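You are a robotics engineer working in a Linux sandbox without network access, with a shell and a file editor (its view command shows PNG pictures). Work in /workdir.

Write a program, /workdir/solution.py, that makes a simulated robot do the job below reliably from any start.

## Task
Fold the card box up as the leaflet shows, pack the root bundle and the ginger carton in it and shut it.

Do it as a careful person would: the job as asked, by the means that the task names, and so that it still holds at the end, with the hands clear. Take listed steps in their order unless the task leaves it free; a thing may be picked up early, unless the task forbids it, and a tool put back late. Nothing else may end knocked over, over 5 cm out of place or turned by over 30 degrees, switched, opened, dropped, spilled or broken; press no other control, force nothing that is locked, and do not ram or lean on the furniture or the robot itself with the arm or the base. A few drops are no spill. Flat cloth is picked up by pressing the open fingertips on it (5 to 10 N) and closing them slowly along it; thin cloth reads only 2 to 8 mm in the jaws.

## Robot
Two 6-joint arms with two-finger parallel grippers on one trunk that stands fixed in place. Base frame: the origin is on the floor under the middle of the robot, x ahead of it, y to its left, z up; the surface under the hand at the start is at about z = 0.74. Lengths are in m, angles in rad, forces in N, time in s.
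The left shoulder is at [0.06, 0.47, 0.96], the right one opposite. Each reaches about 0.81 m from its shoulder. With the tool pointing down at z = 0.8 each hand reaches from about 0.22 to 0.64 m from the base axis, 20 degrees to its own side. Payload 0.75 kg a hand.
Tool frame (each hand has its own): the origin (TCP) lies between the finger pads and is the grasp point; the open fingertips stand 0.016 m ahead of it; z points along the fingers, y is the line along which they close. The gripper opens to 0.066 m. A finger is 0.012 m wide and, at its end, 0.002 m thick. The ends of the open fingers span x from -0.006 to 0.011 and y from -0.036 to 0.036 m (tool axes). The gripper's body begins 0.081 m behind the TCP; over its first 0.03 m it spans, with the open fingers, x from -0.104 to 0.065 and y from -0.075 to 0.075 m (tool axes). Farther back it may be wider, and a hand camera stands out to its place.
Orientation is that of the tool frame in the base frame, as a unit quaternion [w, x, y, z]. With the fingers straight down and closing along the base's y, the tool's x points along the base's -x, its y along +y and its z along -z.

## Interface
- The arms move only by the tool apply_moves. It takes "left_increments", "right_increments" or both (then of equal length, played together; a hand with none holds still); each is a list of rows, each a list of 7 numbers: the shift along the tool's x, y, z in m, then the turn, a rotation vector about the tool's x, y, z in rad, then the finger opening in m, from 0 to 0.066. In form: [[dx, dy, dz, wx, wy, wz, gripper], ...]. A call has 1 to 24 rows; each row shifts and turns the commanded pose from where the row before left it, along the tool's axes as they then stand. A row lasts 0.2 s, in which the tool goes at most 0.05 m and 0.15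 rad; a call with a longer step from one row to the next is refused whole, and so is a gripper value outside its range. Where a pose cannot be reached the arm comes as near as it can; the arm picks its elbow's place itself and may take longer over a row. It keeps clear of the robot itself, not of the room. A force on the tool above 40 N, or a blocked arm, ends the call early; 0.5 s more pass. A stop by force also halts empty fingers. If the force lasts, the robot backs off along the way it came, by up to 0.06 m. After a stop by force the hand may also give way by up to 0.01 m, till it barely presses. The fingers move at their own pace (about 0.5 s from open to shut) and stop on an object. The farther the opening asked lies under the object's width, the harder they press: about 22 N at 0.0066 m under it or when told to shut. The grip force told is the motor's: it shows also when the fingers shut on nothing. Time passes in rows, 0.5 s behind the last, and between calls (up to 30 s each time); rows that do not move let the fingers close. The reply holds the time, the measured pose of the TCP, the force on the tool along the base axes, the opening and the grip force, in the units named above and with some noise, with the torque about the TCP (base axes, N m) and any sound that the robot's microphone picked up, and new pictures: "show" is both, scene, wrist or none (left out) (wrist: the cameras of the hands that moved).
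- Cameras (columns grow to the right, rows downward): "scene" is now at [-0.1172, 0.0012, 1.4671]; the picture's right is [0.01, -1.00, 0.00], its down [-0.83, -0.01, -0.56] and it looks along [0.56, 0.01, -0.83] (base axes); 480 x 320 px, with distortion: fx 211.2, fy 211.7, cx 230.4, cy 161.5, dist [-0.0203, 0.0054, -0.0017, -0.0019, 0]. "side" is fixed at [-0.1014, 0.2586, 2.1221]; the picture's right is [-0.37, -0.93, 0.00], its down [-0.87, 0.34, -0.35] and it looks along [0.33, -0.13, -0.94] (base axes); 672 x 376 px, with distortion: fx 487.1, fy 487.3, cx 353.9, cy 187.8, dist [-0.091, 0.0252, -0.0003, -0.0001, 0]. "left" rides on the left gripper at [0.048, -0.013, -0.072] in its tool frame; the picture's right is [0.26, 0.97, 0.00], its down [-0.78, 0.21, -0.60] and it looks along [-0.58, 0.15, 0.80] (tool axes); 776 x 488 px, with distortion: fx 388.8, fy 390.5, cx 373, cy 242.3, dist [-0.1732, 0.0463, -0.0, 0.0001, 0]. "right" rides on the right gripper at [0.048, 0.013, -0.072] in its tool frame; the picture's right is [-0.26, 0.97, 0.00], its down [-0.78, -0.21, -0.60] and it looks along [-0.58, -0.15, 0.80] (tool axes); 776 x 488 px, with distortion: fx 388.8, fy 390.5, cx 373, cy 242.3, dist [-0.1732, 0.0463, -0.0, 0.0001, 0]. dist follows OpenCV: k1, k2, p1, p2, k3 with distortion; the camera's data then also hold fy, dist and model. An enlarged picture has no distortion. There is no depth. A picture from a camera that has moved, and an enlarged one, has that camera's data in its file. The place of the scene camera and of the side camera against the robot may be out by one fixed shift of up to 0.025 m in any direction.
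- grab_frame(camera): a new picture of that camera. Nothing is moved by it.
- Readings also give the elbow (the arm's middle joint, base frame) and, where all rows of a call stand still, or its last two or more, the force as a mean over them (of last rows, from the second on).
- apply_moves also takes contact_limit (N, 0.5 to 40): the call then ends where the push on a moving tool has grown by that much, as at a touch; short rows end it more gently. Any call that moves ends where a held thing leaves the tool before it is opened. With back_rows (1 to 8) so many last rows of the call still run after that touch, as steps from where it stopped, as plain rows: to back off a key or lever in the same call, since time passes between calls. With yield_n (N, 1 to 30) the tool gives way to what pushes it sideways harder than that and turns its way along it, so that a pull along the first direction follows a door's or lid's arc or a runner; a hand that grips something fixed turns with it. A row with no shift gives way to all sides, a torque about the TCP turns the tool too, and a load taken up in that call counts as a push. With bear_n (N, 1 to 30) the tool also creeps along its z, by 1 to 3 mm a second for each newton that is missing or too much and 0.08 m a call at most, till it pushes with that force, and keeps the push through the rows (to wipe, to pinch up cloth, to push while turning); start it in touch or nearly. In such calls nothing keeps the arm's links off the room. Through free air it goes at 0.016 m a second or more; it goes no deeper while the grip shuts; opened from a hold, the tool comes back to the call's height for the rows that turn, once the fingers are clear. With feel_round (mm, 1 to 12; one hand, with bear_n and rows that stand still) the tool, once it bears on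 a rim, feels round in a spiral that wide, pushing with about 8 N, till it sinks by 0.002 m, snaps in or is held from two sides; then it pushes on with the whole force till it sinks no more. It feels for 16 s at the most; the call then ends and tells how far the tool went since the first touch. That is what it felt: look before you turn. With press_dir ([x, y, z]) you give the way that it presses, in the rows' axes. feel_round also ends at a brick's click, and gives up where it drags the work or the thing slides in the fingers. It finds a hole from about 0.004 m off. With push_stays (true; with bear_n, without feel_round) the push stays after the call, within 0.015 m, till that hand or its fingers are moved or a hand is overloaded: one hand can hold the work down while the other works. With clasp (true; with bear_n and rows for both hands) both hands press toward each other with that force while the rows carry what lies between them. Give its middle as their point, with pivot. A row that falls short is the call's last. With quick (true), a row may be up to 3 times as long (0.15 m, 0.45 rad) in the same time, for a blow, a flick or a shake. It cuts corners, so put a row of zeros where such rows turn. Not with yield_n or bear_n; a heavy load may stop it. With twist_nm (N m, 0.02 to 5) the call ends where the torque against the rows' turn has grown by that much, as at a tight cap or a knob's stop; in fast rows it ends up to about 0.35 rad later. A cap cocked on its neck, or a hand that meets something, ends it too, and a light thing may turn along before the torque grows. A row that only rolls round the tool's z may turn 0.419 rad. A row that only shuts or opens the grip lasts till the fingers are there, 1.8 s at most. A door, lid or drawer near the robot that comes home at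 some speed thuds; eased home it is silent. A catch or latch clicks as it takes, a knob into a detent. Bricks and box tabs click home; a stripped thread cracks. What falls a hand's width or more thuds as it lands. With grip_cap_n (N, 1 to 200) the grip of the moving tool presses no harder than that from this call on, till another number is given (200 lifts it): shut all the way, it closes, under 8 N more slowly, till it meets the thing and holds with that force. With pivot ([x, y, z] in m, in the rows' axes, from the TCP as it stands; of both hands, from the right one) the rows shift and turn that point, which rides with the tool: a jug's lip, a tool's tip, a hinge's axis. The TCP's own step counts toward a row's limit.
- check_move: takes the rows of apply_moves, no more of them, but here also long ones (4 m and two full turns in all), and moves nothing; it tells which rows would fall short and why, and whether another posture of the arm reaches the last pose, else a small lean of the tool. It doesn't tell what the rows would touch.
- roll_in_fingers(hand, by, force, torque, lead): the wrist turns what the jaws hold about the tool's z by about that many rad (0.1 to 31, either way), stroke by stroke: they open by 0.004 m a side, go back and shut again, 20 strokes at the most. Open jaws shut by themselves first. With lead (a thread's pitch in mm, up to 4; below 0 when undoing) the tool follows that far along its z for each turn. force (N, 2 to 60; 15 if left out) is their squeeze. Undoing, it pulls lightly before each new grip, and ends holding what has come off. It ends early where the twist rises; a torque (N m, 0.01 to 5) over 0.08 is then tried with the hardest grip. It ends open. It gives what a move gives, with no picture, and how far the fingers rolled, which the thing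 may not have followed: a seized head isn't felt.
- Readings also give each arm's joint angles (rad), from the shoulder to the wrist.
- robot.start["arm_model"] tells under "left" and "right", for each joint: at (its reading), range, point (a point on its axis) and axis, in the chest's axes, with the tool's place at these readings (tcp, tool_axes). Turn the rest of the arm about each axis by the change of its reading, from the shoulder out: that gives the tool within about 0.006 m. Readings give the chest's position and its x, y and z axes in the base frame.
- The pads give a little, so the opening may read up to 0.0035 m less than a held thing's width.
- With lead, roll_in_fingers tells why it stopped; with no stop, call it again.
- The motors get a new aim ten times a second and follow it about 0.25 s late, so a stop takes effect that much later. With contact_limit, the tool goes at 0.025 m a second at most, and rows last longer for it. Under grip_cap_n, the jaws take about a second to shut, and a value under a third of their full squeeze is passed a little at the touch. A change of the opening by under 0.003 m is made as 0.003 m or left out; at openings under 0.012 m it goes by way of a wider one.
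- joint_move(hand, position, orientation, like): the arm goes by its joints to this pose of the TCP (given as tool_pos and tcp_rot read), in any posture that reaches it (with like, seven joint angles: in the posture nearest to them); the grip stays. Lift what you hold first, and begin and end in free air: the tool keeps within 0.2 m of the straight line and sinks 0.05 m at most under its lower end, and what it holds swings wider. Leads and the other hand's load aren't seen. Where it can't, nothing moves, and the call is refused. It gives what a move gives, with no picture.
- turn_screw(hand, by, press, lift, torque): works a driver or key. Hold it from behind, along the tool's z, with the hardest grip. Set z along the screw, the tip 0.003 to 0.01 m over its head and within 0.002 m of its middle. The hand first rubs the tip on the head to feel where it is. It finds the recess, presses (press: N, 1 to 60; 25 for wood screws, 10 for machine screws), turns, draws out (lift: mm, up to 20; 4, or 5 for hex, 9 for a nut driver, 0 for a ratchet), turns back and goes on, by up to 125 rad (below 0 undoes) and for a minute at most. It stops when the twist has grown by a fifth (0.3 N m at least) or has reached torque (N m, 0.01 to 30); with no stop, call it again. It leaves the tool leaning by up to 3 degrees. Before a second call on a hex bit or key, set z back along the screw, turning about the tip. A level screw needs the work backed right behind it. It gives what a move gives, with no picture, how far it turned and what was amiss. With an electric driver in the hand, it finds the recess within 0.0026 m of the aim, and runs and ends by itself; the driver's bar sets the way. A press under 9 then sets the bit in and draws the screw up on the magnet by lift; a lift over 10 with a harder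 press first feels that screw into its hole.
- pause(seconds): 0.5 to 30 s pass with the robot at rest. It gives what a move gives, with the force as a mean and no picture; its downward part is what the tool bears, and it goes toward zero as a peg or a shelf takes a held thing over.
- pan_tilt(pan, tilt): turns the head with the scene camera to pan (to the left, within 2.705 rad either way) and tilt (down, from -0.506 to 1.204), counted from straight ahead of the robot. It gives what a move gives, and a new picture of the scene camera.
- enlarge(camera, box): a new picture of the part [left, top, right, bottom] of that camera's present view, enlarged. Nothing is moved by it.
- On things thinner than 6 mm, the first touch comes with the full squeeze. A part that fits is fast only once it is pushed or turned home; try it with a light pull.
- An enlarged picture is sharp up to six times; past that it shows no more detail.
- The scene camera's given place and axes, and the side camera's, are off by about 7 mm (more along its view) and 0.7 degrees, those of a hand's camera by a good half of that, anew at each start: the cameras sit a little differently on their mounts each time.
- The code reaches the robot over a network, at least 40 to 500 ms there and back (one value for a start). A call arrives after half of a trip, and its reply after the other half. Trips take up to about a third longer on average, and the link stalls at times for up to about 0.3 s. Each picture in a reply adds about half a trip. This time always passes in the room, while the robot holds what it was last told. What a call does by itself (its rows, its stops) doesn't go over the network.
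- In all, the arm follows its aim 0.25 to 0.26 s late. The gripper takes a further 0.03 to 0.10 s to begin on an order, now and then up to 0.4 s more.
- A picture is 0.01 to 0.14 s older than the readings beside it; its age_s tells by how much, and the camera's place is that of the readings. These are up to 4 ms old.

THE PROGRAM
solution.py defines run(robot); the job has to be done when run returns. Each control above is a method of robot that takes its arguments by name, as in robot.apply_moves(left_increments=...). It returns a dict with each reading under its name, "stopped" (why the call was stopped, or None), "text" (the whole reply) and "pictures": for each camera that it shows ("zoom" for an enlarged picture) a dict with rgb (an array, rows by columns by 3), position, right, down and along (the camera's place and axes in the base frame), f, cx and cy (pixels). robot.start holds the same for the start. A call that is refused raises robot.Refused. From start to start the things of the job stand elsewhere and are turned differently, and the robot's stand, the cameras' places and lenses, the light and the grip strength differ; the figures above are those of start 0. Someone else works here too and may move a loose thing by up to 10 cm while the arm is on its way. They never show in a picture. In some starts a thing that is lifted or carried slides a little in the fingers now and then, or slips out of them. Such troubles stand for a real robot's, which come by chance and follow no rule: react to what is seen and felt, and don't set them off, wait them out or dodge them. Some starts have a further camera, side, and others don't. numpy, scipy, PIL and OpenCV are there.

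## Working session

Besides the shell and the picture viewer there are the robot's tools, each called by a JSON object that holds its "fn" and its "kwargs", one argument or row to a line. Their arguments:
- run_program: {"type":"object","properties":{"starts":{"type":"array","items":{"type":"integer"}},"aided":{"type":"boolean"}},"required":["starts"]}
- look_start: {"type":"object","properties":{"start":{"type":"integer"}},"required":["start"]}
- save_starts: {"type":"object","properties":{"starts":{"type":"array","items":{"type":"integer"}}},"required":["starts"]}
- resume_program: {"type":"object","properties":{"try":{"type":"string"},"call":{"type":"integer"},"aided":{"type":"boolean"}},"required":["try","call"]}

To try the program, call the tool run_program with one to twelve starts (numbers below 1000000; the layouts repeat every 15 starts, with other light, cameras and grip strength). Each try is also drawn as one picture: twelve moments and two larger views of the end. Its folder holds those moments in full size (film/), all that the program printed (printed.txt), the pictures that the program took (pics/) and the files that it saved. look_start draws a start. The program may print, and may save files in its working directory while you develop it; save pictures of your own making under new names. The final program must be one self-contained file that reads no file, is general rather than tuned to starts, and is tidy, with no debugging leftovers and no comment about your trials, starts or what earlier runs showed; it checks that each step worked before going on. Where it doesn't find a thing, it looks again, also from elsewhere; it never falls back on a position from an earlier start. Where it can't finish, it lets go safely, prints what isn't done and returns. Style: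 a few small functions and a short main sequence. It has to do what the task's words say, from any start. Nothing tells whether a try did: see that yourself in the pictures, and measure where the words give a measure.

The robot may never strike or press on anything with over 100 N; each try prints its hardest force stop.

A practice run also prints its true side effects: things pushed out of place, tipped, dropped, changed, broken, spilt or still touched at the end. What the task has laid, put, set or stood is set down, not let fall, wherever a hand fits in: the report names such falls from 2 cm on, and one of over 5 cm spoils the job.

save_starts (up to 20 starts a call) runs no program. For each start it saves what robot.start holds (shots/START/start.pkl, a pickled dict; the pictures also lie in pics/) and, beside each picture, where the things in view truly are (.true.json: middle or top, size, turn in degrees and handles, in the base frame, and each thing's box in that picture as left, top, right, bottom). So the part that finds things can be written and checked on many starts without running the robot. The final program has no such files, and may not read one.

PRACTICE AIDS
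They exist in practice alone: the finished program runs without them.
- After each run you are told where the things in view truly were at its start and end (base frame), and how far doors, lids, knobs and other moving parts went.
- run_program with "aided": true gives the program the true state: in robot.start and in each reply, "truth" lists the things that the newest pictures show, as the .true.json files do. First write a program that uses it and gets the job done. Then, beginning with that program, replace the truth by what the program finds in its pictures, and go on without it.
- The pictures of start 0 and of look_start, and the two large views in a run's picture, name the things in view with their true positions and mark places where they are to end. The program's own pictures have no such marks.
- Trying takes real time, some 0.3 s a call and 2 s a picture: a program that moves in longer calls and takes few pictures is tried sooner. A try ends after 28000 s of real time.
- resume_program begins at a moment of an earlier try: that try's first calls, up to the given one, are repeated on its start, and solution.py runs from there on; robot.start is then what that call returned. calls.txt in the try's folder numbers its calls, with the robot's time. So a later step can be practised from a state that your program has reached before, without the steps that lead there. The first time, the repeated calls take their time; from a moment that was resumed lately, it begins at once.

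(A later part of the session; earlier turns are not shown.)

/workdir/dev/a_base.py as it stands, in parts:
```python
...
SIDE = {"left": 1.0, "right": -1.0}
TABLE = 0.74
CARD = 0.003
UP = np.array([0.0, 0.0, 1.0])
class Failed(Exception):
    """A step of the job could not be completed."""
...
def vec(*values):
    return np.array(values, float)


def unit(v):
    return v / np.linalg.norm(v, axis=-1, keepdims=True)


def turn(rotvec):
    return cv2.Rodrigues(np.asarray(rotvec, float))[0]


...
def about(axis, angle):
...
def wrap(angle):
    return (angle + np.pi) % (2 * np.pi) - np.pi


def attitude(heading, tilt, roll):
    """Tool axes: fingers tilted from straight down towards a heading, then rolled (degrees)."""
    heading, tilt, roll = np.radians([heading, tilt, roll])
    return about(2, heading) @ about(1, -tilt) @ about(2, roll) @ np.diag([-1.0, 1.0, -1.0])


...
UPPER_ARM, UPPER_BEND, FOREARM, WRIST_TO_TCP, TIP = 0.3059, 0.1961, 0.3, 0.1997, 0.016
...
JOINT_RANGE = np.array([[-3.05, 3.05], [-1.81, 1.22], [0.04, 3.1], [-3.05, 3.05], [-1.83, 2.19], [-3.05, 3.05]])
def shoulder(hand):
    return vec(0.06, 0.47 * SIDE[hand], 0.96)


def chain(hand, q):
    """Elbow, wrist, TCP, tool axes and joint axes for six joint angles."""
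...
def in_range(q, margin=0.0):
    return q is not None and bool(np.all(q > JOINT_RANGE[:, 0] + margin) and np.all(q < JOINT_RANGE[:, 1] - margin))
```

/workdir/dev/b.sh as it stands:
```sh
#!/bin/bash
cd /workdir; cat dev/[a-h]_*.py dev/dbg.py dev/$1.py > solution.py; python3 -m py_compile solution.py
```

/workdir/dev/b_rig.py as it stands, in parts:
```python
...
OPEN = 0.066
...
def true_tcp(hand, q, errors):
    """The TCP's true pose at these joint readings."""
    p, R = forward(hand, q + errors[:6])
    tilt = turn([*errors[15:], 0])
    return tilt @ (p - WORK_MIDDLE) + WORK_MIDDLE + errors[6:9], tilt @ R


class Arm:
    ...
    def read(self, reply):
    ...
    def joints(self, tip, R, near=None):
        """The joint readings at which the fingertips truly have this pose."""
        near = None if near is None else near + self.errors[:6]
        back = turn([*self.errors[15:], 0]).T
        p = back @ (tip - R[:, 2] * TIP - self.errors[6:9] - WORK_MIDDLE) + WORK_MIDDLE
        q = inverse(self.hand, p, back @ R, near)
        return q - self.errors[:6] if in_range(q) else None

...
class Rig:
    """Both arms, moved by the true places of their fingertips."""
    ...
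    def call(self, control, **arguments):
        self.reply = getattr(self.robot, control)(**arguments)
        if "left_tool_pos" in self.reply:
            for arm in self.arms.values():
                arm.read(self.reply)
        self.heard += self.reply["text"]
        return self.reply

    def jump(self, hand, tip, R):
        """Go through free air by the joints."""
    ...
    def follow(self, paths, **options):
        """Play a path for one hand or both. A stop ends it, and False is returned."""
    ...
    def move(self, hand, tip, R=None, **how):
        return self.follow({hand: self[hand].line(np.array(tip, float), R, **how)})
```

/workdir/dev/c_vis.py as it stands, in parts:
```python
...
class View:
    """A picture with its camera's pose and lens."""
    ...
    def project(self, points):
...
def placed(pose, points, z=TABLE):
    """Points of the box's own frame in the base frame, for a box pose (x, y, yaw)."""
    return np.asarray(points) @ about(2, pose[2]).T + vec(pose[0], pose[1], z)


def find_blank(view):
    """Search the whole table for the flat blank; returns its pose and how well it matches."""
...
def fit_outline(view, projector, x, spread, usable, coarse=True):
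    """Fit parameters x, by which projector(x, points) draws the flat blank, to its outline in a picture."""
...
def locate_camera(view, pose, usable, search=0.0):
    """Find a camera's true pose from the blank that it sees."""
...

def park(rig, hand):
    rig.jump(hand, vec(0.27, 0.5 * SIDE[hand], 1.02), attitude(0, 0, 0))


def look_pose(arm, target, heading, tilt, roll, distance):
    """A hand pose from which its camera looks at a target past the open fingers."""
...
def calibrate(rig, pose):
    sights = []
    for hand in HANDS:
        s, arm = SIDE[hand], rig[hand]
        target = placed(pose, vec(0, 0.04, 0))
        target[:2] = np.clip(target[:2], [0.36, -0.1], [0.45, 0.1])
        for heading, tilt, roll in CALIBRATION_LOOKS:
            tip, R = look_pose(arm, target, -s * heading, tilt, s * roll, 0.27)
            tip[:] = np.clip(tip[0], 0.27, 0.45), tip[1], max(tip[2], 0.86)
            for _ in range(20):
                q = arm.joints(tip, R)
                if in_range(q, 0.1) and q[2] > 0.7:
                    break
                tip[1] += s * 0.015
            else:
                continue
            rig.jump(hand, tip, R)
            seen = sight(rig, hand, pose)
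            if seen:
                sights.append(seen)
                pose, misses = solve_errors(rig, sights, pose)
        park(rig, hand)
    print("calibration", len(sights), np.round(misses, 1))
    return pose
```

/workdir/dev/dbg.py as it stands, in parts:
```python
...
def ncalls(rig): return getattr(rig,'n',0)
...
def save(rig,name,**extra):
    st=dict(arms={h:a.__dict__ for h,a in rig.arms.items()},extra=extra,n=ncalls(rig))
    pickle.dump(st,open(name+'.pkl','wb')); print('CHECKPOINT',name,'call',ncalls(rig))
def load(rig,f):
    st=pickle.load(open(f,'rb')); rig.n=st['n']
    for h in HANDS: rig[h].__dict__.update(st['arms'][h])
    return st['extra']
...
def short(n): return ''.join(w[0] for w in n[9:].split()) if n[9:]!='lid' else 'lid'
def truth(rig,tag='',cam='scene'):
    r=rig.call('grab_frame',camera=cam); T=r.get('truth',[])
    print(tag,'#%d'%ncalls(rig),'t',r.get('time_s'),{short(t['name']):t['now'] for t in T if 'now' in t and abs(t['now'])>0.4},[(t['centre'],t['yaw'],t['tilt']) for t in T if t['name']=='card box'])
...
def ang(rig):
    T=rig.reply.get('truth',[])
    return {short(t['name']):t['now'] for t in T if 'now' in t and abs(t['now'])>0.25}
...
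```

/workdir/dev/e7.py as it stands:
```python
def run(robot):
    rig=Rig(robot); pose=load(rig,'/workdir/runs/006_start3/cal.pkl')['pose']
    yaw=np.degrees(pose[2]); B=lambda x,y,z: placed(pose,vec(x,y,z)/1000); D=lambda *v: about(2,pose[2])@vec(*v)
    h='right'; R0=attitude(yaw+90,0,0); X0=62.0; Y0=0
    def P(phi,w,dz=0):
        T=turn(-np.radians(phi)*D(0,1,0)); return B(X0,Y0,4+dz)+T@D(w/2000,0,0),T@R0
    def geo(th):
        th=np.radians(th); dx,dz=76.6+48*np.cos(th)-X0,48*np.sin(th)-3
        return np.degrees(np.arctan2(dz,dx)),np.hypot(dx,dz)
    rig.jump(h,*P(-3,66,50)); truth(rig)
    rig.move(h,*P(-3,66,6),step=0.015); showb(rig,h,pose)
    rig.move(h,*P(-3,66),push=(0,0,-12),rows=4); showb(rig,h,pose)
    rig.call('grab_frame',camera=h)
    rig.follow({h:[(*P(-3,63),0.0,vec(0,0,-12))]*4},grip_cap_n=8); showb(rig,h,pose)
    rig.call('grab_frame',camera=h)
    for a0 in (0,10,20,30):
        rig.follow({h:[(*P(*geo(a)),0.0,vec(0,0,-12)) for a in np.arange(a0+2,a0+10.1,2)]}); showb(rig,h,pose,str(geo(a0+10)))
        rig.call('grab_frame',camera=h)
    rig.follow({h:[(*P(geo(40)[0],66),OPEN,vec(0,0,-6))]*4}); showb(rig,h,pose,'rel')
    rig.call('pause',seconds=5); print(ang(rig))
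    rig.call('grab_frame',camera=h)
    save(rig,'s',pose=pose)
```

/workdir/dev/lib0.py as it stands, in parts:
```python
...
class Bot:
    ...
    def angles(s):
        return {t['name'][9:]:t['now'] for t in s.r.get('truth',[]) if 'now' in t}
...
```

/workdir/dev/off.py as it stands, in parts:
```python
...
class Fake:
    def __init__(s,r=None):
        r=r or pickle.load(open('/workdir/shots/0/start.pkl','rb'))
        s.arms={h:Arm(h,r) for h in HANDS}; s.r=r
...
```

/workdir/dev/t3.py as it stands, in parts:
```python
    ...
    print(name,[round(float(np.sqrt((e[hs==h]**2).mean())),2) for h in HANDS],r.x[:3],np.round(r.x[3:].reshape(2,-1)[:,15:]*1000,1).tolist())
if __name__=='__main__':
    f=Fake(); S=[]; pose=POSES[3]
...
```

```bash
cd /workdir
cd dev; cat > d_box.py <<'EOF'


# ---------------------------------------------------------------- the folding box

def both_ways(half):
    return half + [(-x, y) for x, y in half[::-1]]


def mirrored(panels):
    """The panels of the +X half together with their mirror images."""
    result = {}
    for s, sign in ((1, "+"), (-1, "-")):
        for name, (parent, (x, y), (dx, dy), corners) in panels.items():
            result[name + sign] = (parent + sign * (parent in panels), (s * x, y), (s * dx, dy),
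                                   [(s * x, y) for x, y in corners[::s]])
    return result


# name: parent, a point of the crease, the way from the crease into the panel, outline (mm, in the flat blank)
PANELS = {
    "base": (None, None, None, both_ways([(76.6, -76.7), (76.6, 76.7)])),
    "front": ("base", (0, -76.7), (0, -1), both_ways([(78, -124.7), (78, -82), (76.6, -76.7)])),
    "top": ("front", (0, -124.7), (0, -1), both_ways([(74.1, -131.3), (74.1, -124.7)])),
    "inner": ("top", (0, -131.3), (0, -1), both_ways([(24, -178.3), (26, -181.4), (58, -181.4), (60, -178.3),
                                                     (71.1, -178.3), (74.1, -131.3)])),
    "back": ("base", (0, 76.7), (0, 1), both_ways([(76.7, 76.7), (76.7, 124.7)])),
    "lid": ("back", (0, 124.7), (0, 1), both_ways([(72, 124.7), (72, 267.8)])),
    "flap": ("lid", (0, 267.8), (0, 1), both_ways([(67.3, 267.8), (55.8, 307.5)])),
    **mirrored({
        "side": ("base", (76.6, 0), (1, 0), [(76.6, -73.2), (124.6, -73.2), (124.6, 73.2), (76.6, 73.2)]),
        "front ear": ("side", (100, -73.2), (0, -1), [(80.1, -134), (113, -134), (123, -114), (123, -73.2), (80.1, -73.2)]),
        "back ear": ("side", (100, 73.2), (0, 1), [(79.8, 73.2), (122.8, 73.2), (122.8, 108.7), (112.8, 128.8), (79.8, 128.8)]),
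        "wing": ("lid", (72, 210), (1, 0), [(72, 131.5), (80, 133), (88, 138), (96, 147), (104, 159), (112.3, 175),
                                            (112.3, 245.7), (72, 260.9)])})}


class Box:
    """The box's pose on the table and the angles of its creases (degrees)."""

    def __init__(self, pose, angles=None):
        self.pose = np.array(pose, float)
        self.angles = dict(angles or dict.fromkeys(PANELS, 0.0))

    def bent(self, angles):
        return Box(self.pose, {**self.angles, **angles})

    def frame(self, panel):
        """Rotation and shift that take a panel from the flat blank to where it is."""
        parent, crease, out, _ = PANELS[panel]
        if parent is None:
            return about(2, self.pose[2]), vec(self.pose[0], self.pose[1], TABLE + CARD / 2)
        R, p = self.frame(parent)
        fold, crease = turn(vec(out[1], -out[0], 0) * np.radians(self.angles[panel])), vec(*crease, 0) / 1000
        return R @ fold, p + R @ (crease - fold @ crease)

    def at(self, x, y, z=0.0, panel="base"):
        """A point of a panel, given in mm in the flat blank, with z counted from the middle of the card."""
        R, p = self.frame(panel)
        return R @ vec(x, y, z) / 1000 + p

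    def crease(self, panel):
        """A point of a panel's crease, the parent's outward direction and normal, and the crease's axis."""
        parent, point, out, _ = PANELS[panel]
        R = self.frame(parent)[0]
        out = R @ vec(*out, 0)
        return self.at(*point, 0, parent), out, R[:, 2], np.cross(out, R[:, 2])
EOF
cat > e_place.py <<'EOF'


# ---------------------------------------------------------------- bringing the blank to the work place

WORK_POSE = vec(0.36, -0.03, np.pi)
MIDDLE = vec(0, 0.055, 0)           # the blank's centre of friction
GYRATION = 0.14
PUSH_SPOTS = [(s * x, y, s) for s in (1, -1) for x, y in ((0.0725, -0.16), (0.123, -0.105), (0.1246, -0.05),
                                                           (0.1123, 0.185), (0.1123, 0.235))]


def scene_view(rig):
    view = View(rig.call("grab_frame", camera="scene")["pictures"]["scene"])
    return View(view.picture, *rig.scene)


def fit_blank(view, pose, usable=None):
    usable = np.ones(view.rgb.shape[:2], np.float32) if usable is None else usable
    return fit_outline(view, lambda x, points: view.project(placed(x, points, TABLE + CARD)), pose,
                       vec(0.02, 0.02, 0.1), usable)[:2]


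def look_for_blank(rig):
    for hand in HANDS:
        park(rig, hand)
    view = scene_view(rig)
    return fit_blank(view, find_blank(view)[0])[0]


def poking(arm, points):
    """The steepest attitude in which a hand reaches all the points with its closed fingertips, or None."""
    heading = np.degrees(np.arctan2(*(np.mean(points, 0) - shoulder(arm.hand))[1::-1]))
    for tilt in (0, 10, 20):
        R = attitude(heading, tilt, 0)
        if all(in_range(q, 0.1) and q[2] > 0.45 for q in (arm.joints(p + UP * z, R) for p in points for z in (0, 0.06))):
            return R if min(p[0] for p in points) > 0.255 else None
    return None


def low_corner(R):
    """How far the lowest corner of the closed fingertips lies under their middle."""
    return 0.0015 + 0.0085 * abs(R[2, 0]) + 0.002 * abs(R[2, 1])


def slide(rig, hand, R, points, press):
    """Put the closed fingertips down on the first point and slide them through the others."""
    points = [p + UP * low_corner(R) for p in points]
    rig.jump(hand, points[0] + UP * 0.06, R)
    rig.move(hand, points[0] + UP * 0.005, grip=0.0, step=0.015)
    rig.follow({hand: [(p, R, 0.0, -UP * press) for p in [points[0]] * 2 + points]})
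    rig.move(hand, points[-1] + UP * 0.06, step=0.015)


def drag_blank(rig, pose, shift):
    """Draw the blank along the table with a fingertip on it."""
    spots = [placed(pose, vec(x, y, 0), TABLE + CARD) for x in (0, 0.05, -0.05) for y in (0, 0.05, -0.05, 0.17, 0.23)]
    options = [(np.linalg.norm(p + shift / 2 - shoulder(hand) - vec(0.35, -0.3 * SIDE[hand], 0)), hand, p)
               for hand in HANDS for p in spots]
    for _, hand, p in sorted(options, key=lambda option: option[0]):
        R = poking(rig[hand], [p, p + shift])
        if R is not None:
            return slide(rig, hand, R, [p + shift * t for t in np.linspace(0, 1, int(np.linalg.norm(shift) / 0.008) + 2)], 4)
    raise Failed("the blank is out of reach")


def pushed(pose, spot, angle):
    """The blank's poses while a push on its edge turns it by an angle."""
    lever = spot[1] - MIDDLE[1]
    centre = MIDDLE - vec(0, GYRATION ** 2 / lever, 0)
    pivot = placed(pose, centre)
    return [vec(*(pivot - about(2, yaw) @ centre)[:2], yaw)
            for yaw in pose[2] + np.linspace(0, angle, int(abs(angle) / 0.04) + 2)]


def spin_blank(rig, pose, angle):
    """Turn the blank by as much of an angle as one push on its edge can."""
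    goal, options = placed(WORK_POSE, MIDDLE), []
    for spot in PUSH_SPOTS:
        if spot[2] * (spot[1] - MIDDLE[1]) * angle > 0:
            for part in np.linspace(min(abs(angle), 0.9), 0, 4)[:-1]:
                poses = pushed(pose, spot, part * np.sign(angle))
                points = [placed(p, vec(spot[0] + spot[2] * 0.006, spot[1], 0)) for p in poses]
                points = [points[0] + about(2, pose[2])[:, 0] * spot[2] * d for d in (0.014, 0.007)] + points
                astray = np.linalg.norm(placed(poses[-1], MIDDLE) - goal)
                for hand in HANDS:
                    R = poking(rig[hand], points[::4] + points[-1:])
                    if R is not None:
                        options.append((part - 3 * astray + R[2, 2] * -2, hand, R, points, poses[-1]))
    if not options:
        raise Failed("no edge of the blank is within reach")
    _, hand, R, points, expected = max(options, key=lambda option: option[0])
    print("spin", hand, np.round(points[0], 3), "expected", expected)
    slide(rig, hand, R, points, 1)


def place_blank(rig, pose):
    for _ in range(16):
        angle, shift = wrap(WORK_POSE[2] - pose[2]), placed(WORK_POSE, MIDDLE) - placed(pose, MIDDLE)
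        if np.linalg.norm(shift) > (0.008 if abs(angle) < 0.06 else 0.06):
            drag_blank(rig, pose, shift * 1.05)
        elif abs(angle) >= 0.06:
            spin_blank(rig, pose, angle)
        else:
            return pose
        pose = look_for_blank(rig)
        print("blank at", pose)
    raise Failed("the blank could not be brought to the work place")
EOF
python3 - <<'EOF'
s=open('c_vis.py').read()
s=s.replace('''def park(rig, hand):
    rig.jump(hand, vec(0.27, 0.5 * SIDE[hand], 1.02), attitude(0, 0, 0))
''','''def park(rig, hand):
    place = vec(0.27, 0.5 * SIDE[hand], 1.02)
    if np.linalg.norm(rig[hand].pose()[0] - place) > 0.03:
        rig.jump(hand, place, attitude(0, 0, 0))
''')
s=s.replace('''    print("calibration", len(sights), np.round(misses, 1))
''','''    print("calibration", len(sights), np.round(misses, 1))
    view = View(rig.call("grab_frame", camera="scene")["pictures"]["scene"])
    view = locate_camera(view, pose, np.ones(view.rgb.shape[:2], np.float32), search=0.03)[0]
    rig.scene = view.position, view.axes
''')
open('c_vis.py','w').write(s)
s=open('dbg.py').read()
s=s.replace("extra=extra,n=ncalls(rig))","extra=extra,n=ncalls(rig),scene=getattr(rig,'scene',None))").replace("rig.n=st['n']","rig.n=st['n']; rig.scene=st.get('scene')")
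open('dbg.py','w').write(s)
EOF
cat e4.py; mv e_place.py f_place.py; cat > e9.py <<'EOF'
def run(robot):
    rig=Rig(robot)
    for h in HANDS: park(rig,h)
    view=View(rig.call('grab_frame',camera='scene')['pictures']['scene'])
    pose=calibrate(rig,find_blank(view)[0]); print(pose); truth(rig)
    save(rig,'cal',pose=pose)
    pose=place_blank(rig,pose); truth(rig)
    save(rig,'placed',pose=pose)
EOF
./b.sh e9
```

```text
def run(robot):
    rig=Rig(robot)
    for h in HANDS: park(rig,h)
    v=View(rig.call('pan_tilt',pan=0.0,tilt=0.95)['pictures']['scene'])
    pose,sc=find_blank(v); print(pose,sc)
    pose=calibrate(rig,pose); print(pose)
    for h in HANDS: print(h,np.degrees(rig[h].errors[:6]),rig[h].errors[6:12]*1000,np.degrees(rig[h].errors[12:]))
    save(rig,'cal',pose=pose)
```

{"fn": "run_program", "kwargs": {
  "starts": [8],
  "aided": true
}}

```text
start 8: the program ran to its end; ended at 73 s after 54 calls; force stops 0; side effects: none; picture: runs/016_start8/film.png
truly, at the start (base frame, m): card box middle [0.403, 0.006, 0.741], turned -164.0 degrees; root bundle middle [0.356, 0.323, 0.751], turned -51.0 degrees; card box inside top [0.403, 0.004, 0.743], turned -164.0 degrees; ginger carton middle [0.389, -0.432, 0.75], turned 77.0 degrees; card box right front ear middle [0.278, 0.077, 0.741], turned to -0.0 degrees (shut 90.0, open 0.0); card box right back ear middle [0.334, -0.118, 0.741], turned to 0.0 degrees (shut 90.0, open 0.0); card box right lid wing middle [0.371, -0.21, 0.741], turned to 0.0 degrees (shut 90.0, open 0.0); card box front wall middle [0.375, 0.103, 0.741], turned to -0.0 degrees (shut 90.0, open 0.0); card box wall top middle [0.367, 0.129, 0.741], turned to -0.0 degrees (shut 90.0, open 0.0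); card box right side middle [0.306, -0.022, 0.741], turned to -0.0 degrees (shut 90.0, open 0.0); card box inner wall middle [0.36, 0.155, 0.741], turned to 0.0 degrees (shut 90.0, open 0.0); card box lid middle [0.457, -0.183, 0.741], turned to 0.0 degrees (shut 90.0, open 0.0); card box back wall middle [0.431, -0.091, 0.741], turned to -0.0 degrees (shut 90.0, open 0.0); card box lid flap middle [0.483, -0.27, 0.741], turned to 0.0 degrees (shut 90.0, open 0.0); card box left front ear middle [0.471, 0.132, 0.741], turned to -0.0 degrees (shut 90.0, open 0.0); card box left side middle [0.5, 0.034, 0.741], turned to -0.0 degrees (shut 90.0, open 0.0)
truly, at the end (base frame, m): card box middle [0.364, -0.024, 0.742], turned -180.0 degrees; root bundle middle [0.356, 0.323, 0.751], turned -51.0 degrees; card box inside top [0.364, -0.026, 0.743], turned -180.0 degrees; ginger carton middle [0.389, -0.432, 0.75], turned 77.0 degrees; card box lid flap middle [0.365, -0.311, 0.742], turned to 0.2 degrees (shut 90.0, open 0.0); card box right lid wing middle [0.274, -0.224, 0.742], turned to 0.1 degrees (shut 90.0, open 0.0); card box lid middle [0.365, -0.22, 0.741], turned to 0.0 degrees (shut 90.0, open 0.0); card box left lid wing middle [0.455, -0.223, 0.742], turned to 0.3 degrees (shut 90.0, open 0.0)
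truly, parts that move: card box right front ear turns from 90 (shut) to 0 (open) degrees: -0 at the start, -0 to -0 on the way, 0 at the end; card box right back ear turns from 90 (shut) to 0 (open) degrees: 0 at the start, 0 to 0 on the way, 0 at the end; card box right lid wing turns from 90 (shut) to 0 (open) degrees: 0 at the start, 0 to 0.1 on the way, 0.1 at the end; card box front wall turns from 90 (shut) to 0 (open) degrees: -0 at the start, -0 to -0 on the way, 0 at the end; card box wall top turns from 90 (shut) to 0 (open) degrees: -0 at the start, -0 to -0 on the way, -0 at the end; card box right side turns from 90 (shut) to 0 (open) degrees: -0 at the start, -0 to -0 on the way, 0 at the end; card box inner wall turns from 90 (shut) to 0 (open) degrees: 0 at the start, 0 to 0 on the way, 0 at the end; card box lid turns from 90 (shut) to 0 (open) degrees: 0 at the start, 0 to 0 on the way, 0 at the end
calibration 14 [1.6 1.1 0.9 1.6 0.6 0.7 1.5 1.6 1.2 1.8 0.5 1.9 2.7 1.3]
[ 0.4003  0.0051 -2.8665]
 #35 t None {} [([0.403, 0.006, 0.741], -164.0, 0)]
CHECKPOINT cal call 35
blank at [ 0.3773 -0.0182 -2.9624]
spin right [ 0.54  -0.177  0.74 ] expected [ 0.3602 -0.0197 -3.1416]
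blank at [ 0.3567 -0.0186 -3.1431]
blank at [ 0.3612 -0.0249 -3.1419]
 #54 t None {} [([0.364, -0.024, 0.742], -180.0, 0)]
CHECKPOINT placed call 54
```

```bash
cd /workdir/dev; cat > dry.py <<'EOF'
# offline dry run: python3 dry.py eN  -> reach / clearance report
import sys,glob,pickle
for f in sorted(glob.glob('/workdir/dev/[a-h]_*.py'))+['/workdir/dev/dbg.py']: exec(compile(open(f).read(),f,'exec'))
from scipy.spatial import cKDTree
def boxpts(x,y,d,st=6):
    g=np.stack(np.meshgrid(*[np.linspace(a,b,int((b-a)/st)+2) for a,b in (x,y,d)],indexing='ij'),-1)
    m=np.zeros(g.shape[:3],bool); m[[0,-1]]=m[:,[0,-1]]=m[:,:,[0,-1]]=True
    return g[m]
PARTS=dict(rail=boxpts((-22,22),(-75,75),(88,120)),cam=boxpts((30,72),(-34,34),(82,127)),brk=boxpts((-112,-25),(-30,30),(108,160)),body=boxpts((-30,30),(-35,35),(97,230)))
def cloud(h,q,e,w):
    p,R=true_tcp(h,q,e); tip=p+R[:,2]*TIP; out={}
    for s in (1,-1):
        out['f%+d'%s]=np.array([(x,s*y,d) for d in np.arange(0,89,4) for y in np.linspace(w*500+d*.14,w*500+2+d*.424,4) for x in np.linspace(-1,1,5)*min(6+d*.344,30)])
    out.update(PARTS); out={k:(v*[1,1,-1]/1000)@R.T+tip for k,v in out.items()}
    el,wr=chain(h,q+e[:6])[:2]; a=unit(wr-el); u=unit(np.cross(a,UP)); v=np.cross(a,u)
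    out['fore']=np.array([el+(wr-el)*t+0.035*(np.cos(k)*u+np.sin(k)*v) for t in np.linspace(0,1.05,20) for k in np.arange(0,6.28,.5)])
    return out
def panelpts(n):
    P=np.float32(PANELS[n][3]); lo,hi=P.min(0),P.max(0)
    return np.array([(x,y,0) for x in np.linspace(lo[0],hi[0],int((hi[0]-lo[0])/3)+2) for y in np.linspace(lo[1],hi[1],int((hi[1]-lo[1])/3)+2) if cv2.pointPolygonTest(P,(x,y),True)>-0.1])/1000
PP={n:panelpts(n) for n in PANELS}
DRY=dict(box=None,tag='',verbose=True)
def clearance(rig):
    C={h:cloud(h,rig[h].q,rig[h].errors,rig[h].width) for h in HANDS}; r={}
    A=[(k,v) for k,v in C['right'].items()]; lab=np.concatenate([[k]*len(v) for k,v in A]); T=cKDTree(np.vstack([v for k,v in A]))
    for k,v in C['left'].items():
        d,i=T.query(v,distance_upper_bound=0.04); j=d.argmin()
        if d[j]<0.02: r['L%s-R%s'%(k,lab[i[j]])]=d[j]
    b=DRY['box']; BP={}
    if b is not None:
        for n in PANELS:
            R,p=b.frame(n); v=PP[n]@R.T+p
            if v[:,2].max()>TABLE+0.008: BP[n]=cKDTree(v)
    for h in HANDS:
        for k,v in C[h].items():
            if k[0]!='f' or k=='fore':
                if v[:,2].min()-TABLE<0.012: r[h[0]+k+'-table']=v[:,2].min()-TABLE
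            d=np.maximum(v[:,0]-0.176,v[:,2]-0.833).min()
            if d<0.015: r[h[0]+k+'-slab']=d
            d=np.maximum(0.52-v[:,0],np.maximum(0.16-v[:,1],v[:,2]-1.01)).min()
            if d<0.01: r[h[0]+k+'-leaf']=d
            for n,T in BP.items():
                d=T.query(v,distance_upper_bound=0.02)[0].min()-0.0015
                if d<(0.002 if k[:2] in('f+','f-') else 0.008) and not (n in DRY.get('skip',()) and k[:2] in('f+','f-')): r[h[0]+k+'-'+n]=d
        q=rig[h].q; m=np.minimum(q-JOINT_RANGE[:,0],JOINT_RANGE[:,1]-q)
        if m.min()<0.12: r[h[0]+'q%d'%(m.argmin()+1)]=m.min()/10
        sp=np.linalg.norm(chain(h,q)[1]-shoulder(h))
        if sp>0.585: r[h[0]+'span']=0.6039-sp
        if abs(q[4])<0.25: r[h[0]+'q5sing']=abs(q[4])/10
    return r
def report(kind,rs):
    m={}
    for r in rs:
        for k,v in r.items(): m[k]=min(m.get(k,1),v)
    if m and DRY['verbose']: print('   %s %s:'%(kind,sys._getframe(2).f_code.co_name+'<'+sys._getframe(3).f_code.co_name),' '.join('%s=%.0f'%(k,v*1000) for k,v in m.items()))
def _jump(self,hand,tip,R):
    arm=self[hand]; q=arm.joints(np.array(tip),R)
    if q is None: raise Failed('jump %s %s'%(hand,tip))
    q0=arm.q.copy(); rs=[]
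    for t in np.linspace(0,1,10)[1:]: arm.q=q0+(q-q0)*t; rs.append(clearance(self))
    arm.aim=(np.array(tip,float),R); arm.push=np.zeros(3); report('jump '+hand[0],rs)
def _follow(self,paths,**o):
    n=max(map(len,paths.values())); rs=[]
    for i in range(n):
        for h,path in paths.items():
            tip,R,g,push=path[min(i,len(path)-1)]; a=self[h]; q=a.joints(tip,R,a.q)
            if q is None: raise Failed('reach %s %s'%(h,tip))
            if np.abs(q-a.q).max()>0.6: print('   JOINT JUMP',h,np.round(q-a.q,2))
            a.q=q; a.aim=(tip,R); a.grip=g; a.push=push
            a.width=g if 'grip_cap_n' not in o else a.width
        if i%2==0 or i==n-1: rs.append(clearance(self))
    report('move '+''.join(h[0] for h in paths),rs); return True
Rig.jump=_jump; Rig.follow=_follow
Rig.call=lambda self,c,**a: dict(text='',stopped=None,truth=[])
def truth(*a,**k): pass
def snap(*a,**k): pass
def save(*a,**k): pass
def note(rig,tag='',*a,**k): print(tag) if tag else None
def look(*a,**k): pass
def watch(box,*skip): DRY['box']=box; DRY['skip']=skip
class Rb: start=pickle.load(open('/workdir/shots/0/start.pkl','rb'))
if __name__=='__main__':
    exec(open('/workdir/dev/%s.py'%sys.argv[1]).read()); run(Rb())
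EOF
cat >> dbg.py <<'EOF'
def watch(box,*skip): pass
def note(rig,tag='',h=None,box=None):
    s=''
    if h:
        a=rig[h]; e=(a.pose()[0]-a.aim[0])*1000; B=about(2,-box.pose[2])
        s='%s err %s F %s w %.1f'%(h[0],np.round(B@e,1),np.round(B@a.force),a.width*1000)
    print(tag,'#%d'%ncalls(rig),s,ang(rig))
def look(rig,cam='side'): rig.call('grab_frame',camera=cam)
EOF
cat > g_fold.py <<'EOF'


# ---------------------------------------------------------------- folding moves

FINGER_SPLAY = 8.0          # degrees by which a finger's inner face leans out


def toward(hand):
    """The heading in which a hand points across the table, from its own side."""
    return -90.0 * SIDE[hand]


def other(hand):
    return HANDS[1 - HANDS.index(hand)]


def bearing(direction):
    return np.degrees(np.arctan2(direction[1], direction[0]))


def fan(out, up, angle):
    """Along a panel that is folded by an angle, and the normal of its inner face."""
    c, s = np.cos(np.radians(angle)), np.sin(np.radians(angle))
    return c * out + s * up, c * up - s * out


def come_down(rig, hand, tip, R, grip, height=0.085):
    """Come over a place, set the fingers and sink to it."""
    rig.jump(hand, vec(tip[0], tip[1], max(TABLE + height, tip[2] + 0.02)), R)
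    rig.move(hand, rig[hand].aim[0], grip=grip, rows=3)
    rig.move(hand, tip, step=0.015)


def go_up(rig, hand, height=0.085):
    tip = rig[hand].aim[0]
    rig.move(hand, vec(tip[0], tip[1], max(tip[2], TABLE + height)), step=0.015)


def press_on(rig, hand, point, R, force=10):
    """Hold the card down with the closed fingertips."""
    point = point + UP * low_corner(R)
    come_down(rig, hand, point + UP * 0.005, R, 0.0)
    rig.move(hand, point, push=-UP * force, rows=3)


def pinch_up(rig, hand, box, panel, along, width, R, angle=45):
    """Raise a flat flap: one finger stands on its neighbour, the other nips its edge, and the hand leans over."""
    point, out, up, axis = box.crease(panel)
    point = point + axis * along
    inner = point + out * (width - 0.0625) + up * 0.0025

    def pose(lean, opening):
        tilt = turn(axis * np.radians(lean))
        return inner + tilt @ out * opening / 2, tilt @ R

    def nip(angle):
        reach = point + fan(out, up, angle)[0] * width - inner - up * 0.0005
        return np.degrees(np.arctan2(reach @ up, reach @ out)), np.linalg.norm(reach)

    tip, tilted = pose(-3, OPEN)
    come_down(rig, hand, tip + up * 0.006, tilted, OPEN)
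    rig.move(hand, tip, push=-up * 12, rows=4)
    rig.follow({hand: [(*pose(-3, 0.063), 0.0, -up * 12)] * 4}, grip_cap_n=8)
    note(rig, "nipped", hand, box)
    rig.follow({hand: [(*pose(*nip(a)), 0.0, -up * 12) for a in np.arange(3, angle + 1, 3)]})
    note(rig, "raised", hand, box)
    rig.follow({hand: [(*pose(nip(angle)[0], OPEN), OPEN, -up * 6)] * 4}, grip_cap_n=200)
    tip = rig[hand].aim[0] + up * 0.012 + out * 0.005
    rig.move(hand, tip, R, rows=2)


def sweep_over(rig, hand, box, panel, along, width, R, angle, seconds, start=17):
    """Fold a raised flap over with the inner face of the outer finger, and keep it there for a while."""
    point, out, up, axis = box.crease(panel)
    point = point + axis * along

    def pose(angle, force):
        radial, normal = fan(out, up, angle)
        tip = point + radial * width - normal * CARD / 2 - 0.009 * fan(out, up, max(angle, 90 - FINGER_SPLAY))[0]
        return tip - out * OPEN / 2, R, OPEN, force * fan(out, up, max(angle, 45))[1]

    first = pose(start, 0)[0]
    rig.move(hand, first + out * 0.008 + up * 0.02, R, grip=OPEN)
    rig.move(hand, first + out * 0.008, step=0.01)
    rig.move(hand, first, step=0.004)
    rig.follow({hand: [pose(a, 3) for a in np.linspace(start, angle, int((angle - start) / 6) + 1)]})
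    note(rig, "over", hand, box)
    wait(rig, seconds)
    note(rig, "held", hand, box)
    rig.follow({hand: [pose(a, 0) for a in np.linspace(angle, 70, 8)[1:]]})
    go_up(rig, hand)
    note(rig, "free")


def wait(rig, seconds):
    while seconds > 0:
        rig.call("pause", seconds=float(np.clip(seconds, 0.5, 30)))
        seconds -= 30


def fold_ear(rig, hand, box, ear, R, seconds):
    """Carry an ear round with one finger, while the other backs the side wall, and squeeze the two together."""
    s, end = (1 if ear[-1] == "+" else -1), (1 if ear.startswith("back") else -1)
    point = box.at(s * 76.6, end * 73.2, 35)
    out, inward = box.frame("base")[0][:, 1] * end, box.frame("base")[0][:, 0] * -s

    def pose(angle):
        radial, normal = fan(out, inward, angle)
        flank = 0.0095 * abs(normal @ out) + 0.0075 * max(normal @ inward, 0)
        finger = point + radial * 0.038 - normal * (CARD / 2 + flank)
        opening = np.clip((finger - point) @ inward + 0.003, 0, OPEN) if angle > 90 else 0.045
        return finger - inward * opening / 2, R, opening, np.zeros(3)

    first = pose(-22)
    come_down(rig, hand, first[0], R, first[2])
    for a, b in ((-22, 45), (45, 90), (90, 135), (135, 172)):
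        rig.follow({hand: [pose(t) for t in np.linspace(a, b, 7)[1:]]})
        note(rig, "ear %d" % b, hand, box)
    rig.follow({hand: [(point - out * 0.038 + inward * 0.002, R, 0.0, np.zeros(3))] * 4})
    note(rig, "squeezed", hand, box)
    wait(rig, seconds)
    rig.follow({hand: [pose(t) for t in np.linspace(165, 105, 7)]})
    go_up(rig, hand)
    note(rig, "free")
EOF
cat > e10.py <<'EOF'
def run(robot):
    rig=Rig(robot); box=Box(load(rig,'/workdir/runs/016_start8/placed.pkl')['pose']); watch(box)
    L,R=HANDS; yaw=np.degrees(box.pose[2])-180
    truth(rig)
    RW=attitude(yaw-90,0,0)
    for s,side in ((1,'side+'),(-1,'side-')):
        pinch_up(rig,R,box,side,-s*0.04,0.048,RW); go_up(rig,R); note(rig,'rest')
    press_on(rig,L,box.at(0,-62,1.5),attitude(yaw-90,42,0)); note(rig,'hold',L,box)
    for s,side,t in ((-1,'side-',30),(1,'side+',60)):
        watch(box,side)
        sweep_over(rig,R,box,side,-s*0.04,0.048,RW,140,t); box.angles[side]=88
    look(rig); look(rig,R); truth(rig)
    save(rig,'sides',pose=box.pose)
EOF
python3 dry.py e10
```

```text
   move r move<come_down: rf-1-slab=13 rrail-slab=10
   move r move<pinch_up: rf-1-slab=13 rrail-slab=10
   move r pinch_up<run: rf-1-slab=15 rrail-slab=11
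nipped
raised
rest
nippedTraceback (most recent call last):
  File "/workdir/dev/dry.py", line 83, in <module>
    exec(open('/workdir/dev/%s.py'%sys.argv[1]).read()); run(Rb())
                                                         ~~~^^^^^^
  File "<string>", line 7, in run
  File "/workdir/dev/g_fold.py", line 65, in pinch_up
    rig.follow({hand: [(*pose(*nip(a)), 0.0, -up * 12) for a in np.arange(3, angle + 1, 3)]})
    ~~~~~~~~~~^^^^^^^^^^^^^^^^^^^^^^^^^^^^^^^^^^^^^^^^^^^^^^^^^^^^^^^^^^^^^^^^^^^^^^^^^^^^^^^
  File "/workdir/dev/dry.py", line 67, in _follow
    if q is None: raise Failed('reach %s %s'%(h,tip))
                  ^^^^^^^^^^^^^^^^^^^^^^^^^^^^^^^^^^^
Failed: reach right [ 0.4475 -0.0649  0.7595]
```

```bash
cd /workdir/dev; sed -i 's/RW=attitude(yaw-90,0,0)/RW=attitude(yaw+90,0,0)/' e10.py; python3 dry.py e10 2>&1 | grep -v '^[a-z]*$'
```

```text
   move r move<come_down: rf+1-slab=13 rrail-slab=10
   move r move<pinch_up: rf+1-slab=13 rrail-slab=10
   move r pinch_up<run: rf+1-slab=15 rrail-slab=11
   move r sweep_over<run: Lbrk-Rbrk=1
   move r sweep_over<run: Lbrk-Rbrk=0
   move r move<go_up: Lbrk-Rbrk=1
   move r move<sweep_over: Lbrk-Rbrk=1
   move r move<sweep_over: rrail-slab=14
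   move r sweep_over<run: Lbrk-Rbrk=1
   move r sweep_over<run: Lbrk-Rbrk=0
   move r move<go_up: Lbrk-Rbrk=1
```

```bash
cd /workdir/dev; sed -i 's/attitude(yaw-90,42,0)/attitude(yaw-90,46,0)/; s/sweep_over(rig,R,box,side,-s\*0.04,0.048,RW,140,t)/sweep_over(rig,R,box,side,-s*0.045,0.048,attitude(yaw+90,14,0),140,t,19)/' e10.py; python3 dry.py e10 2>&1 | grep -v '^[a-z]*$'; ./b.sh e10
```

```text
   move r move<come_down: rf+1-slab=13 rrail-slab=10
   move r move<pinch_up: rf+1-slab=13 rrail-slab=10
   move r pinch_up<run: rf+1-slab=15 rrail-slab=11
   move r move<sweep_over: rrail-slab=14
   move r move<sweep_over: rrail-slab=14
```

{"fn": "resume_program", "kwargs": {
  "try": "016_start8",
  "call": 54,
  "aided": true
}}

```text
start 8: the program ran to its end; ended at 227 s after 41 calls; force stops 1, the hardest at 40 N; side effects: order box is still touched; picture: runs/017_start8/film.png
truly, at the start (base frame, m): card box middle [0.403, 0.006, 0.741], turned -164.0 degrees; root bundle middle [0.356, 0.323, 0.751], turned -51.0 degrees; card box inside top [0.403, 0.004, 0.743], turned -164.0 degrees; ginger carton middle [0.389, -0.432, 0.75], turned 77.0 degrees; card box right front ear middle [0.278, 0.077, 0.741], turned to -0.0 degrees (shut 90.0, open 0.0); card box right back ear middle [0.334, -0.118, 0.741], turned to 0.0 degrees (shut 90.0, open 0.0); card box right lid wing middle [0.371, -0.21, 0.741], turned to 0.0 degrees (shut 90.0, open 0.0); card box front wall middle [0.375, 0.103, 0.741], turned to -0.0 degrees (shut 90.0, open 0.0); card box wall top middle [0.367, 0.129, 0.741], turned to -0.0 degrees (shut 90.0, open 0.0); card box right side middle [0.306, -0.022, 0.741], turned to -0.0 degrees (shut 90.0, open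 0.0); card box inner wall middle [0.36, 0.155, 0.741], turned to 0.0 degrees (shut 90.0, open 0.0); card box lid middle [0.457, -0.183, 0.741], turned to 0.0 degrees (shut 90.0, open 0.0); card box back wall middle [0.431, -0.091, 0.741], turned to -0.0 degrees (shut 90.0, open 0.0); card box lid flap middle [0.483, -0.27, 0.741], turned to 0.0 degrees (shut 90.0, open 0.0); card box left front ear middle [0.471, 0.132, 0.741], turned to -0.0 degrees (shut 90.0, open 0.0); card box left side middle [0.5, 0.034, 0.741], turned to -0.0 degrees (shut 90.0, open 0.0)
truly, at the end (base frame, m): card box middle [0.359, -0.025, 0.741], turned 178.0 degrees; root bundle middle [0.356, 0.323, 0.751], turned -51.0 degrees; card box inside top [0.359, -0.027, 0.743], turned 178.0 degrees; ginger carton middle [0.389, -0.432, 0.75], turned 77.0 degrees; card box front wall middle [0.362, 0.076, 0.742], turned to 0.3 degrees (shut 90.0, open 0.0); card box wall top middle [0.363, 0.103, 0.742], turned to -0.0 degrees (shut 90.0, open 0.0); card box inner wall middle [0.364, 0.13, 0.742], turned to -0.0 degrees (shut 90.0, open 0.0); card box left front ear middle [0.463, 0.074, 0.745], turned to 0.2 degrees (shut 90.0, open 0.0); card box right front ear middle [0.262, 0.08, 0.745], turned to 0.0 degrees (shut 90.0, open 0.0); card box right back ear middle [0.256, -0.122, 0.745], turned to 0.1 degrees (shut 90.0, open 0.0); card box right side middle [0.259, -0.022, 0.745], turned to 9.1 degrees (shut 90.0, open 0.0); card box back wall middle [0.356, -0.126, 0.741], turned to -0.0 degrees (shut 90.0, open 0.0); card box left side middle [0.46, -0.028, 0.745], turned to 7.5 degrees (shut 90.0, open 0.0); card box right lid wing middle [0.263, -0.221, 0.742], turned to 0.1 degrees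 (shut 90.0, open 0.0); card box lid middle [0.353, -0.221, 0.741], turned to -0.0 degrees (shut 90.0, open 0.0); card box left back ear middle [0.456, -0.128, 0.745], turned to 0.1 degrees (shut 90.0, open 0.0)
truly, parts that move: card box right front ear turns from 90 (shut) to 0 (open) degrees: -0 at the start, -0 to -0 on the way, 0 at the end; card box right back ear turns from 90 (shut) to 0 (open) degrees: 0 at the start, 0 to 0.1 on the way, 0.1 at the end; card box right lid wing turns from 90 (shut) to 0 (open) degrees: 0 at the start, 0 to 0.1 on the way, 0.1 at the end; card box front wall turns from 90 (shut) to 0 (open) degrees: -0 at the start, -0 to 0.4 on the way, 0.3 at the end; card box wall top turns from 90 (shut) to 0 (open) degrees: -0 at the start, -0 to -0 on the way, -0 at the end; card box right side turns from 90 (shut) to 0 (open) degrees: -0 at the start, -0 to 43 on the way, 9.1 at the end; card box inner wall turns from 90 (shut) to 0 (open) degrees: 0 at the start, 0 to 0 on the way, -0 at the end; card box lid turns from 90 (shut) to 0 (open) degrees: 0 at the start, -0.5 to 0 on the way, -0 at the end
 #55 t None {} [([0.364, -0.024, 0.742], -180.0, 0)]
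nipped #60 r err [4.8 0.9 1.2] F [ 8. 10. 26.] w 59.8 {}
raised #61 r err [4.1 0.  0.6] F [18. 18. 24.] w 54.2 {'rs': 43.0}
stopped: stopped in row 1 (right hand): the force on the tool passed its limit at 40 N (the readings are from after the stop); the commanded pose is now the measured one
rest #64  {'rs': 16.6, 'fw': 0.4, 'lfe': 0.3}
nipped #69 r err [-3.4  1.2  1. ] F [-16. -14.  23.] w 61.4 {'lfe': 0.3, 'llw': 0.3, 'fw': 0.3, 'rs': 16.6}
raised #70 r err [ 5.   2.1 -5.6] F [-5. -8.  4.] w 29.1 {'ls': 5.5, 'lfe': 0.3, 'llw': 0.3, 'rs': 16.6}
rest #73  {'ls': 5.5, 'lfe': 0.3, 'llw': 0.3, 'fw': 0.3, 'rs': 16.6}
hold #77 l err [-3.  -0.5 -1. ] F [ 4. -6. 18.] w 0.0 {'fw': 0.3, 'ls': 5.5, 'lfe': 0.3, 'rs': 16.6, 'llw': 0.3}
over #81 r err [ 5.1  1.1 -7.8] F [-6. -5. -4.] w 66.0 {'fw': 0.3, 'ls': 7.6, 'lfe': 0.3, 'rs': 16.6, 'llw': 0.3}
held #82 r err [ 7.   0.6 -5.2] F [-2. -2. -3.] w 66.0 {'fw': 0.3, 'lfe': 0.3, 'ls': 7.6, 'rs': 16.6, 'llw': 0.3}
free #84  {'fw': 0.3, 'lfe': 0.3, 'ls': 7.6, 'rs': 16.6, 'llw': 0.3}
over #88 r err [-0.7  3.  -3.7] F [11. 13.  4.] w 66.0 {'fw': 0.3, 'lfe': 0.3, 'rs': 9.0, 'ls': 7.6}
held #90 r err [-3.4  2.3 -6.1] F [2. 1. 2.] w 66.0 {'fw': 0.3, 'rs': 9.1, 'ls': 7.5}
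free #92  {'fw': 0.3, 'rs': 9.1, 'ls': 7.5}
 #95 t None {'rs': 9.1, 'ls': 7.5} [([0.359, -0.025, 0.741], 178.0, 0)]
CHECKPOINT sides call 95
```

```bash
cd /workdir/dev; cat > e11.py <<'EOF'
def run(robot):
    rig=Rig(robot); box=Box(load(rig,'/workdir/runs/016_start8/placed.pkl')['pose']); watch(box)
    L,R=HANDS; yaw=np.degrees(box.pose[2])-180
    truth(rig); hand=R
    for panel,along,width,RW,push,cap in (('side-',0.04,0.048,attitude(yaw+90,0,0),9,8),('wing-',0,0.0403,attitude(yaw+90,0,0),9,5)):
        point, out, up, axis = box.crease(panel)
        point = point + axis * along
        inner = point + out * (width - 0.0625) + up * 0.0025
        def pose(lean, opening):
            tilt = turn(axis * np.radians(lean))
            return inner + tilt @ out * opening / 2, tilt @ RW
        def nip(angle):
            reach = point + fan(out, up, angle)[0] * width - inner - up * 0.0005
            return np.degrees(np.arctan2(reach @ up, reach @ out)), np.linalg.norm(reach)
        def rep(tag):
            p,Rr=rig[hand].pose(); y=Rr[:,1]*np.sign(Rr[:,1]@out); w=rig[hand].width
            loc=lambda p: np.round([(p-point)@out*1000,(p-point)@axis*1000,(p[2]-TABLE)*1000],1)
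            print(tag,'in',loc(p-y*w/2),'out',loc(p+y*w/2),'F',np.round(np.array([out,axis,up])@rig[hand].force),'g',rig.reply[hand+'_gripper_force'],ang(rig).get(short('card box '+{'side-':'left side','wing-':'left lid wing'}[panel])))
        tip, tilted = pose(-2.2, OPEN)
        come_down(rig, hand, tip + up * 0.006, tilted, OPEN); rep('above')
        rig.move(hand, tip, push=-up * push, rows=4); rep('down')
        rig.follow({hand: [(*pose(-2.2, 0.063), 0.0, -up * push)] * 4}, grip_cap_n=cap); rep('nip'); look(rig,R)
        for a0 in range(0,42,6):
            rig.follow({hand: [(*pose(*nip(a)), 0.0, -up * push) for a in (a0+3,a0+6)]}); rep(a0+6)
            if a0 in (12,30): look(rig,R)
        rig.follow({hand: [(*pose(nip(42)[0], OPEN), OPEN, -up * 0)] * 4}); rep('rel')
        rig.move(hand, rig[hand].aim[0] + up * 0.012 + out * 0.005, RW, rows=2); go_up(rig,R); truth(rig)
EOF
./b.sh e11
```

```text
(no output)
```

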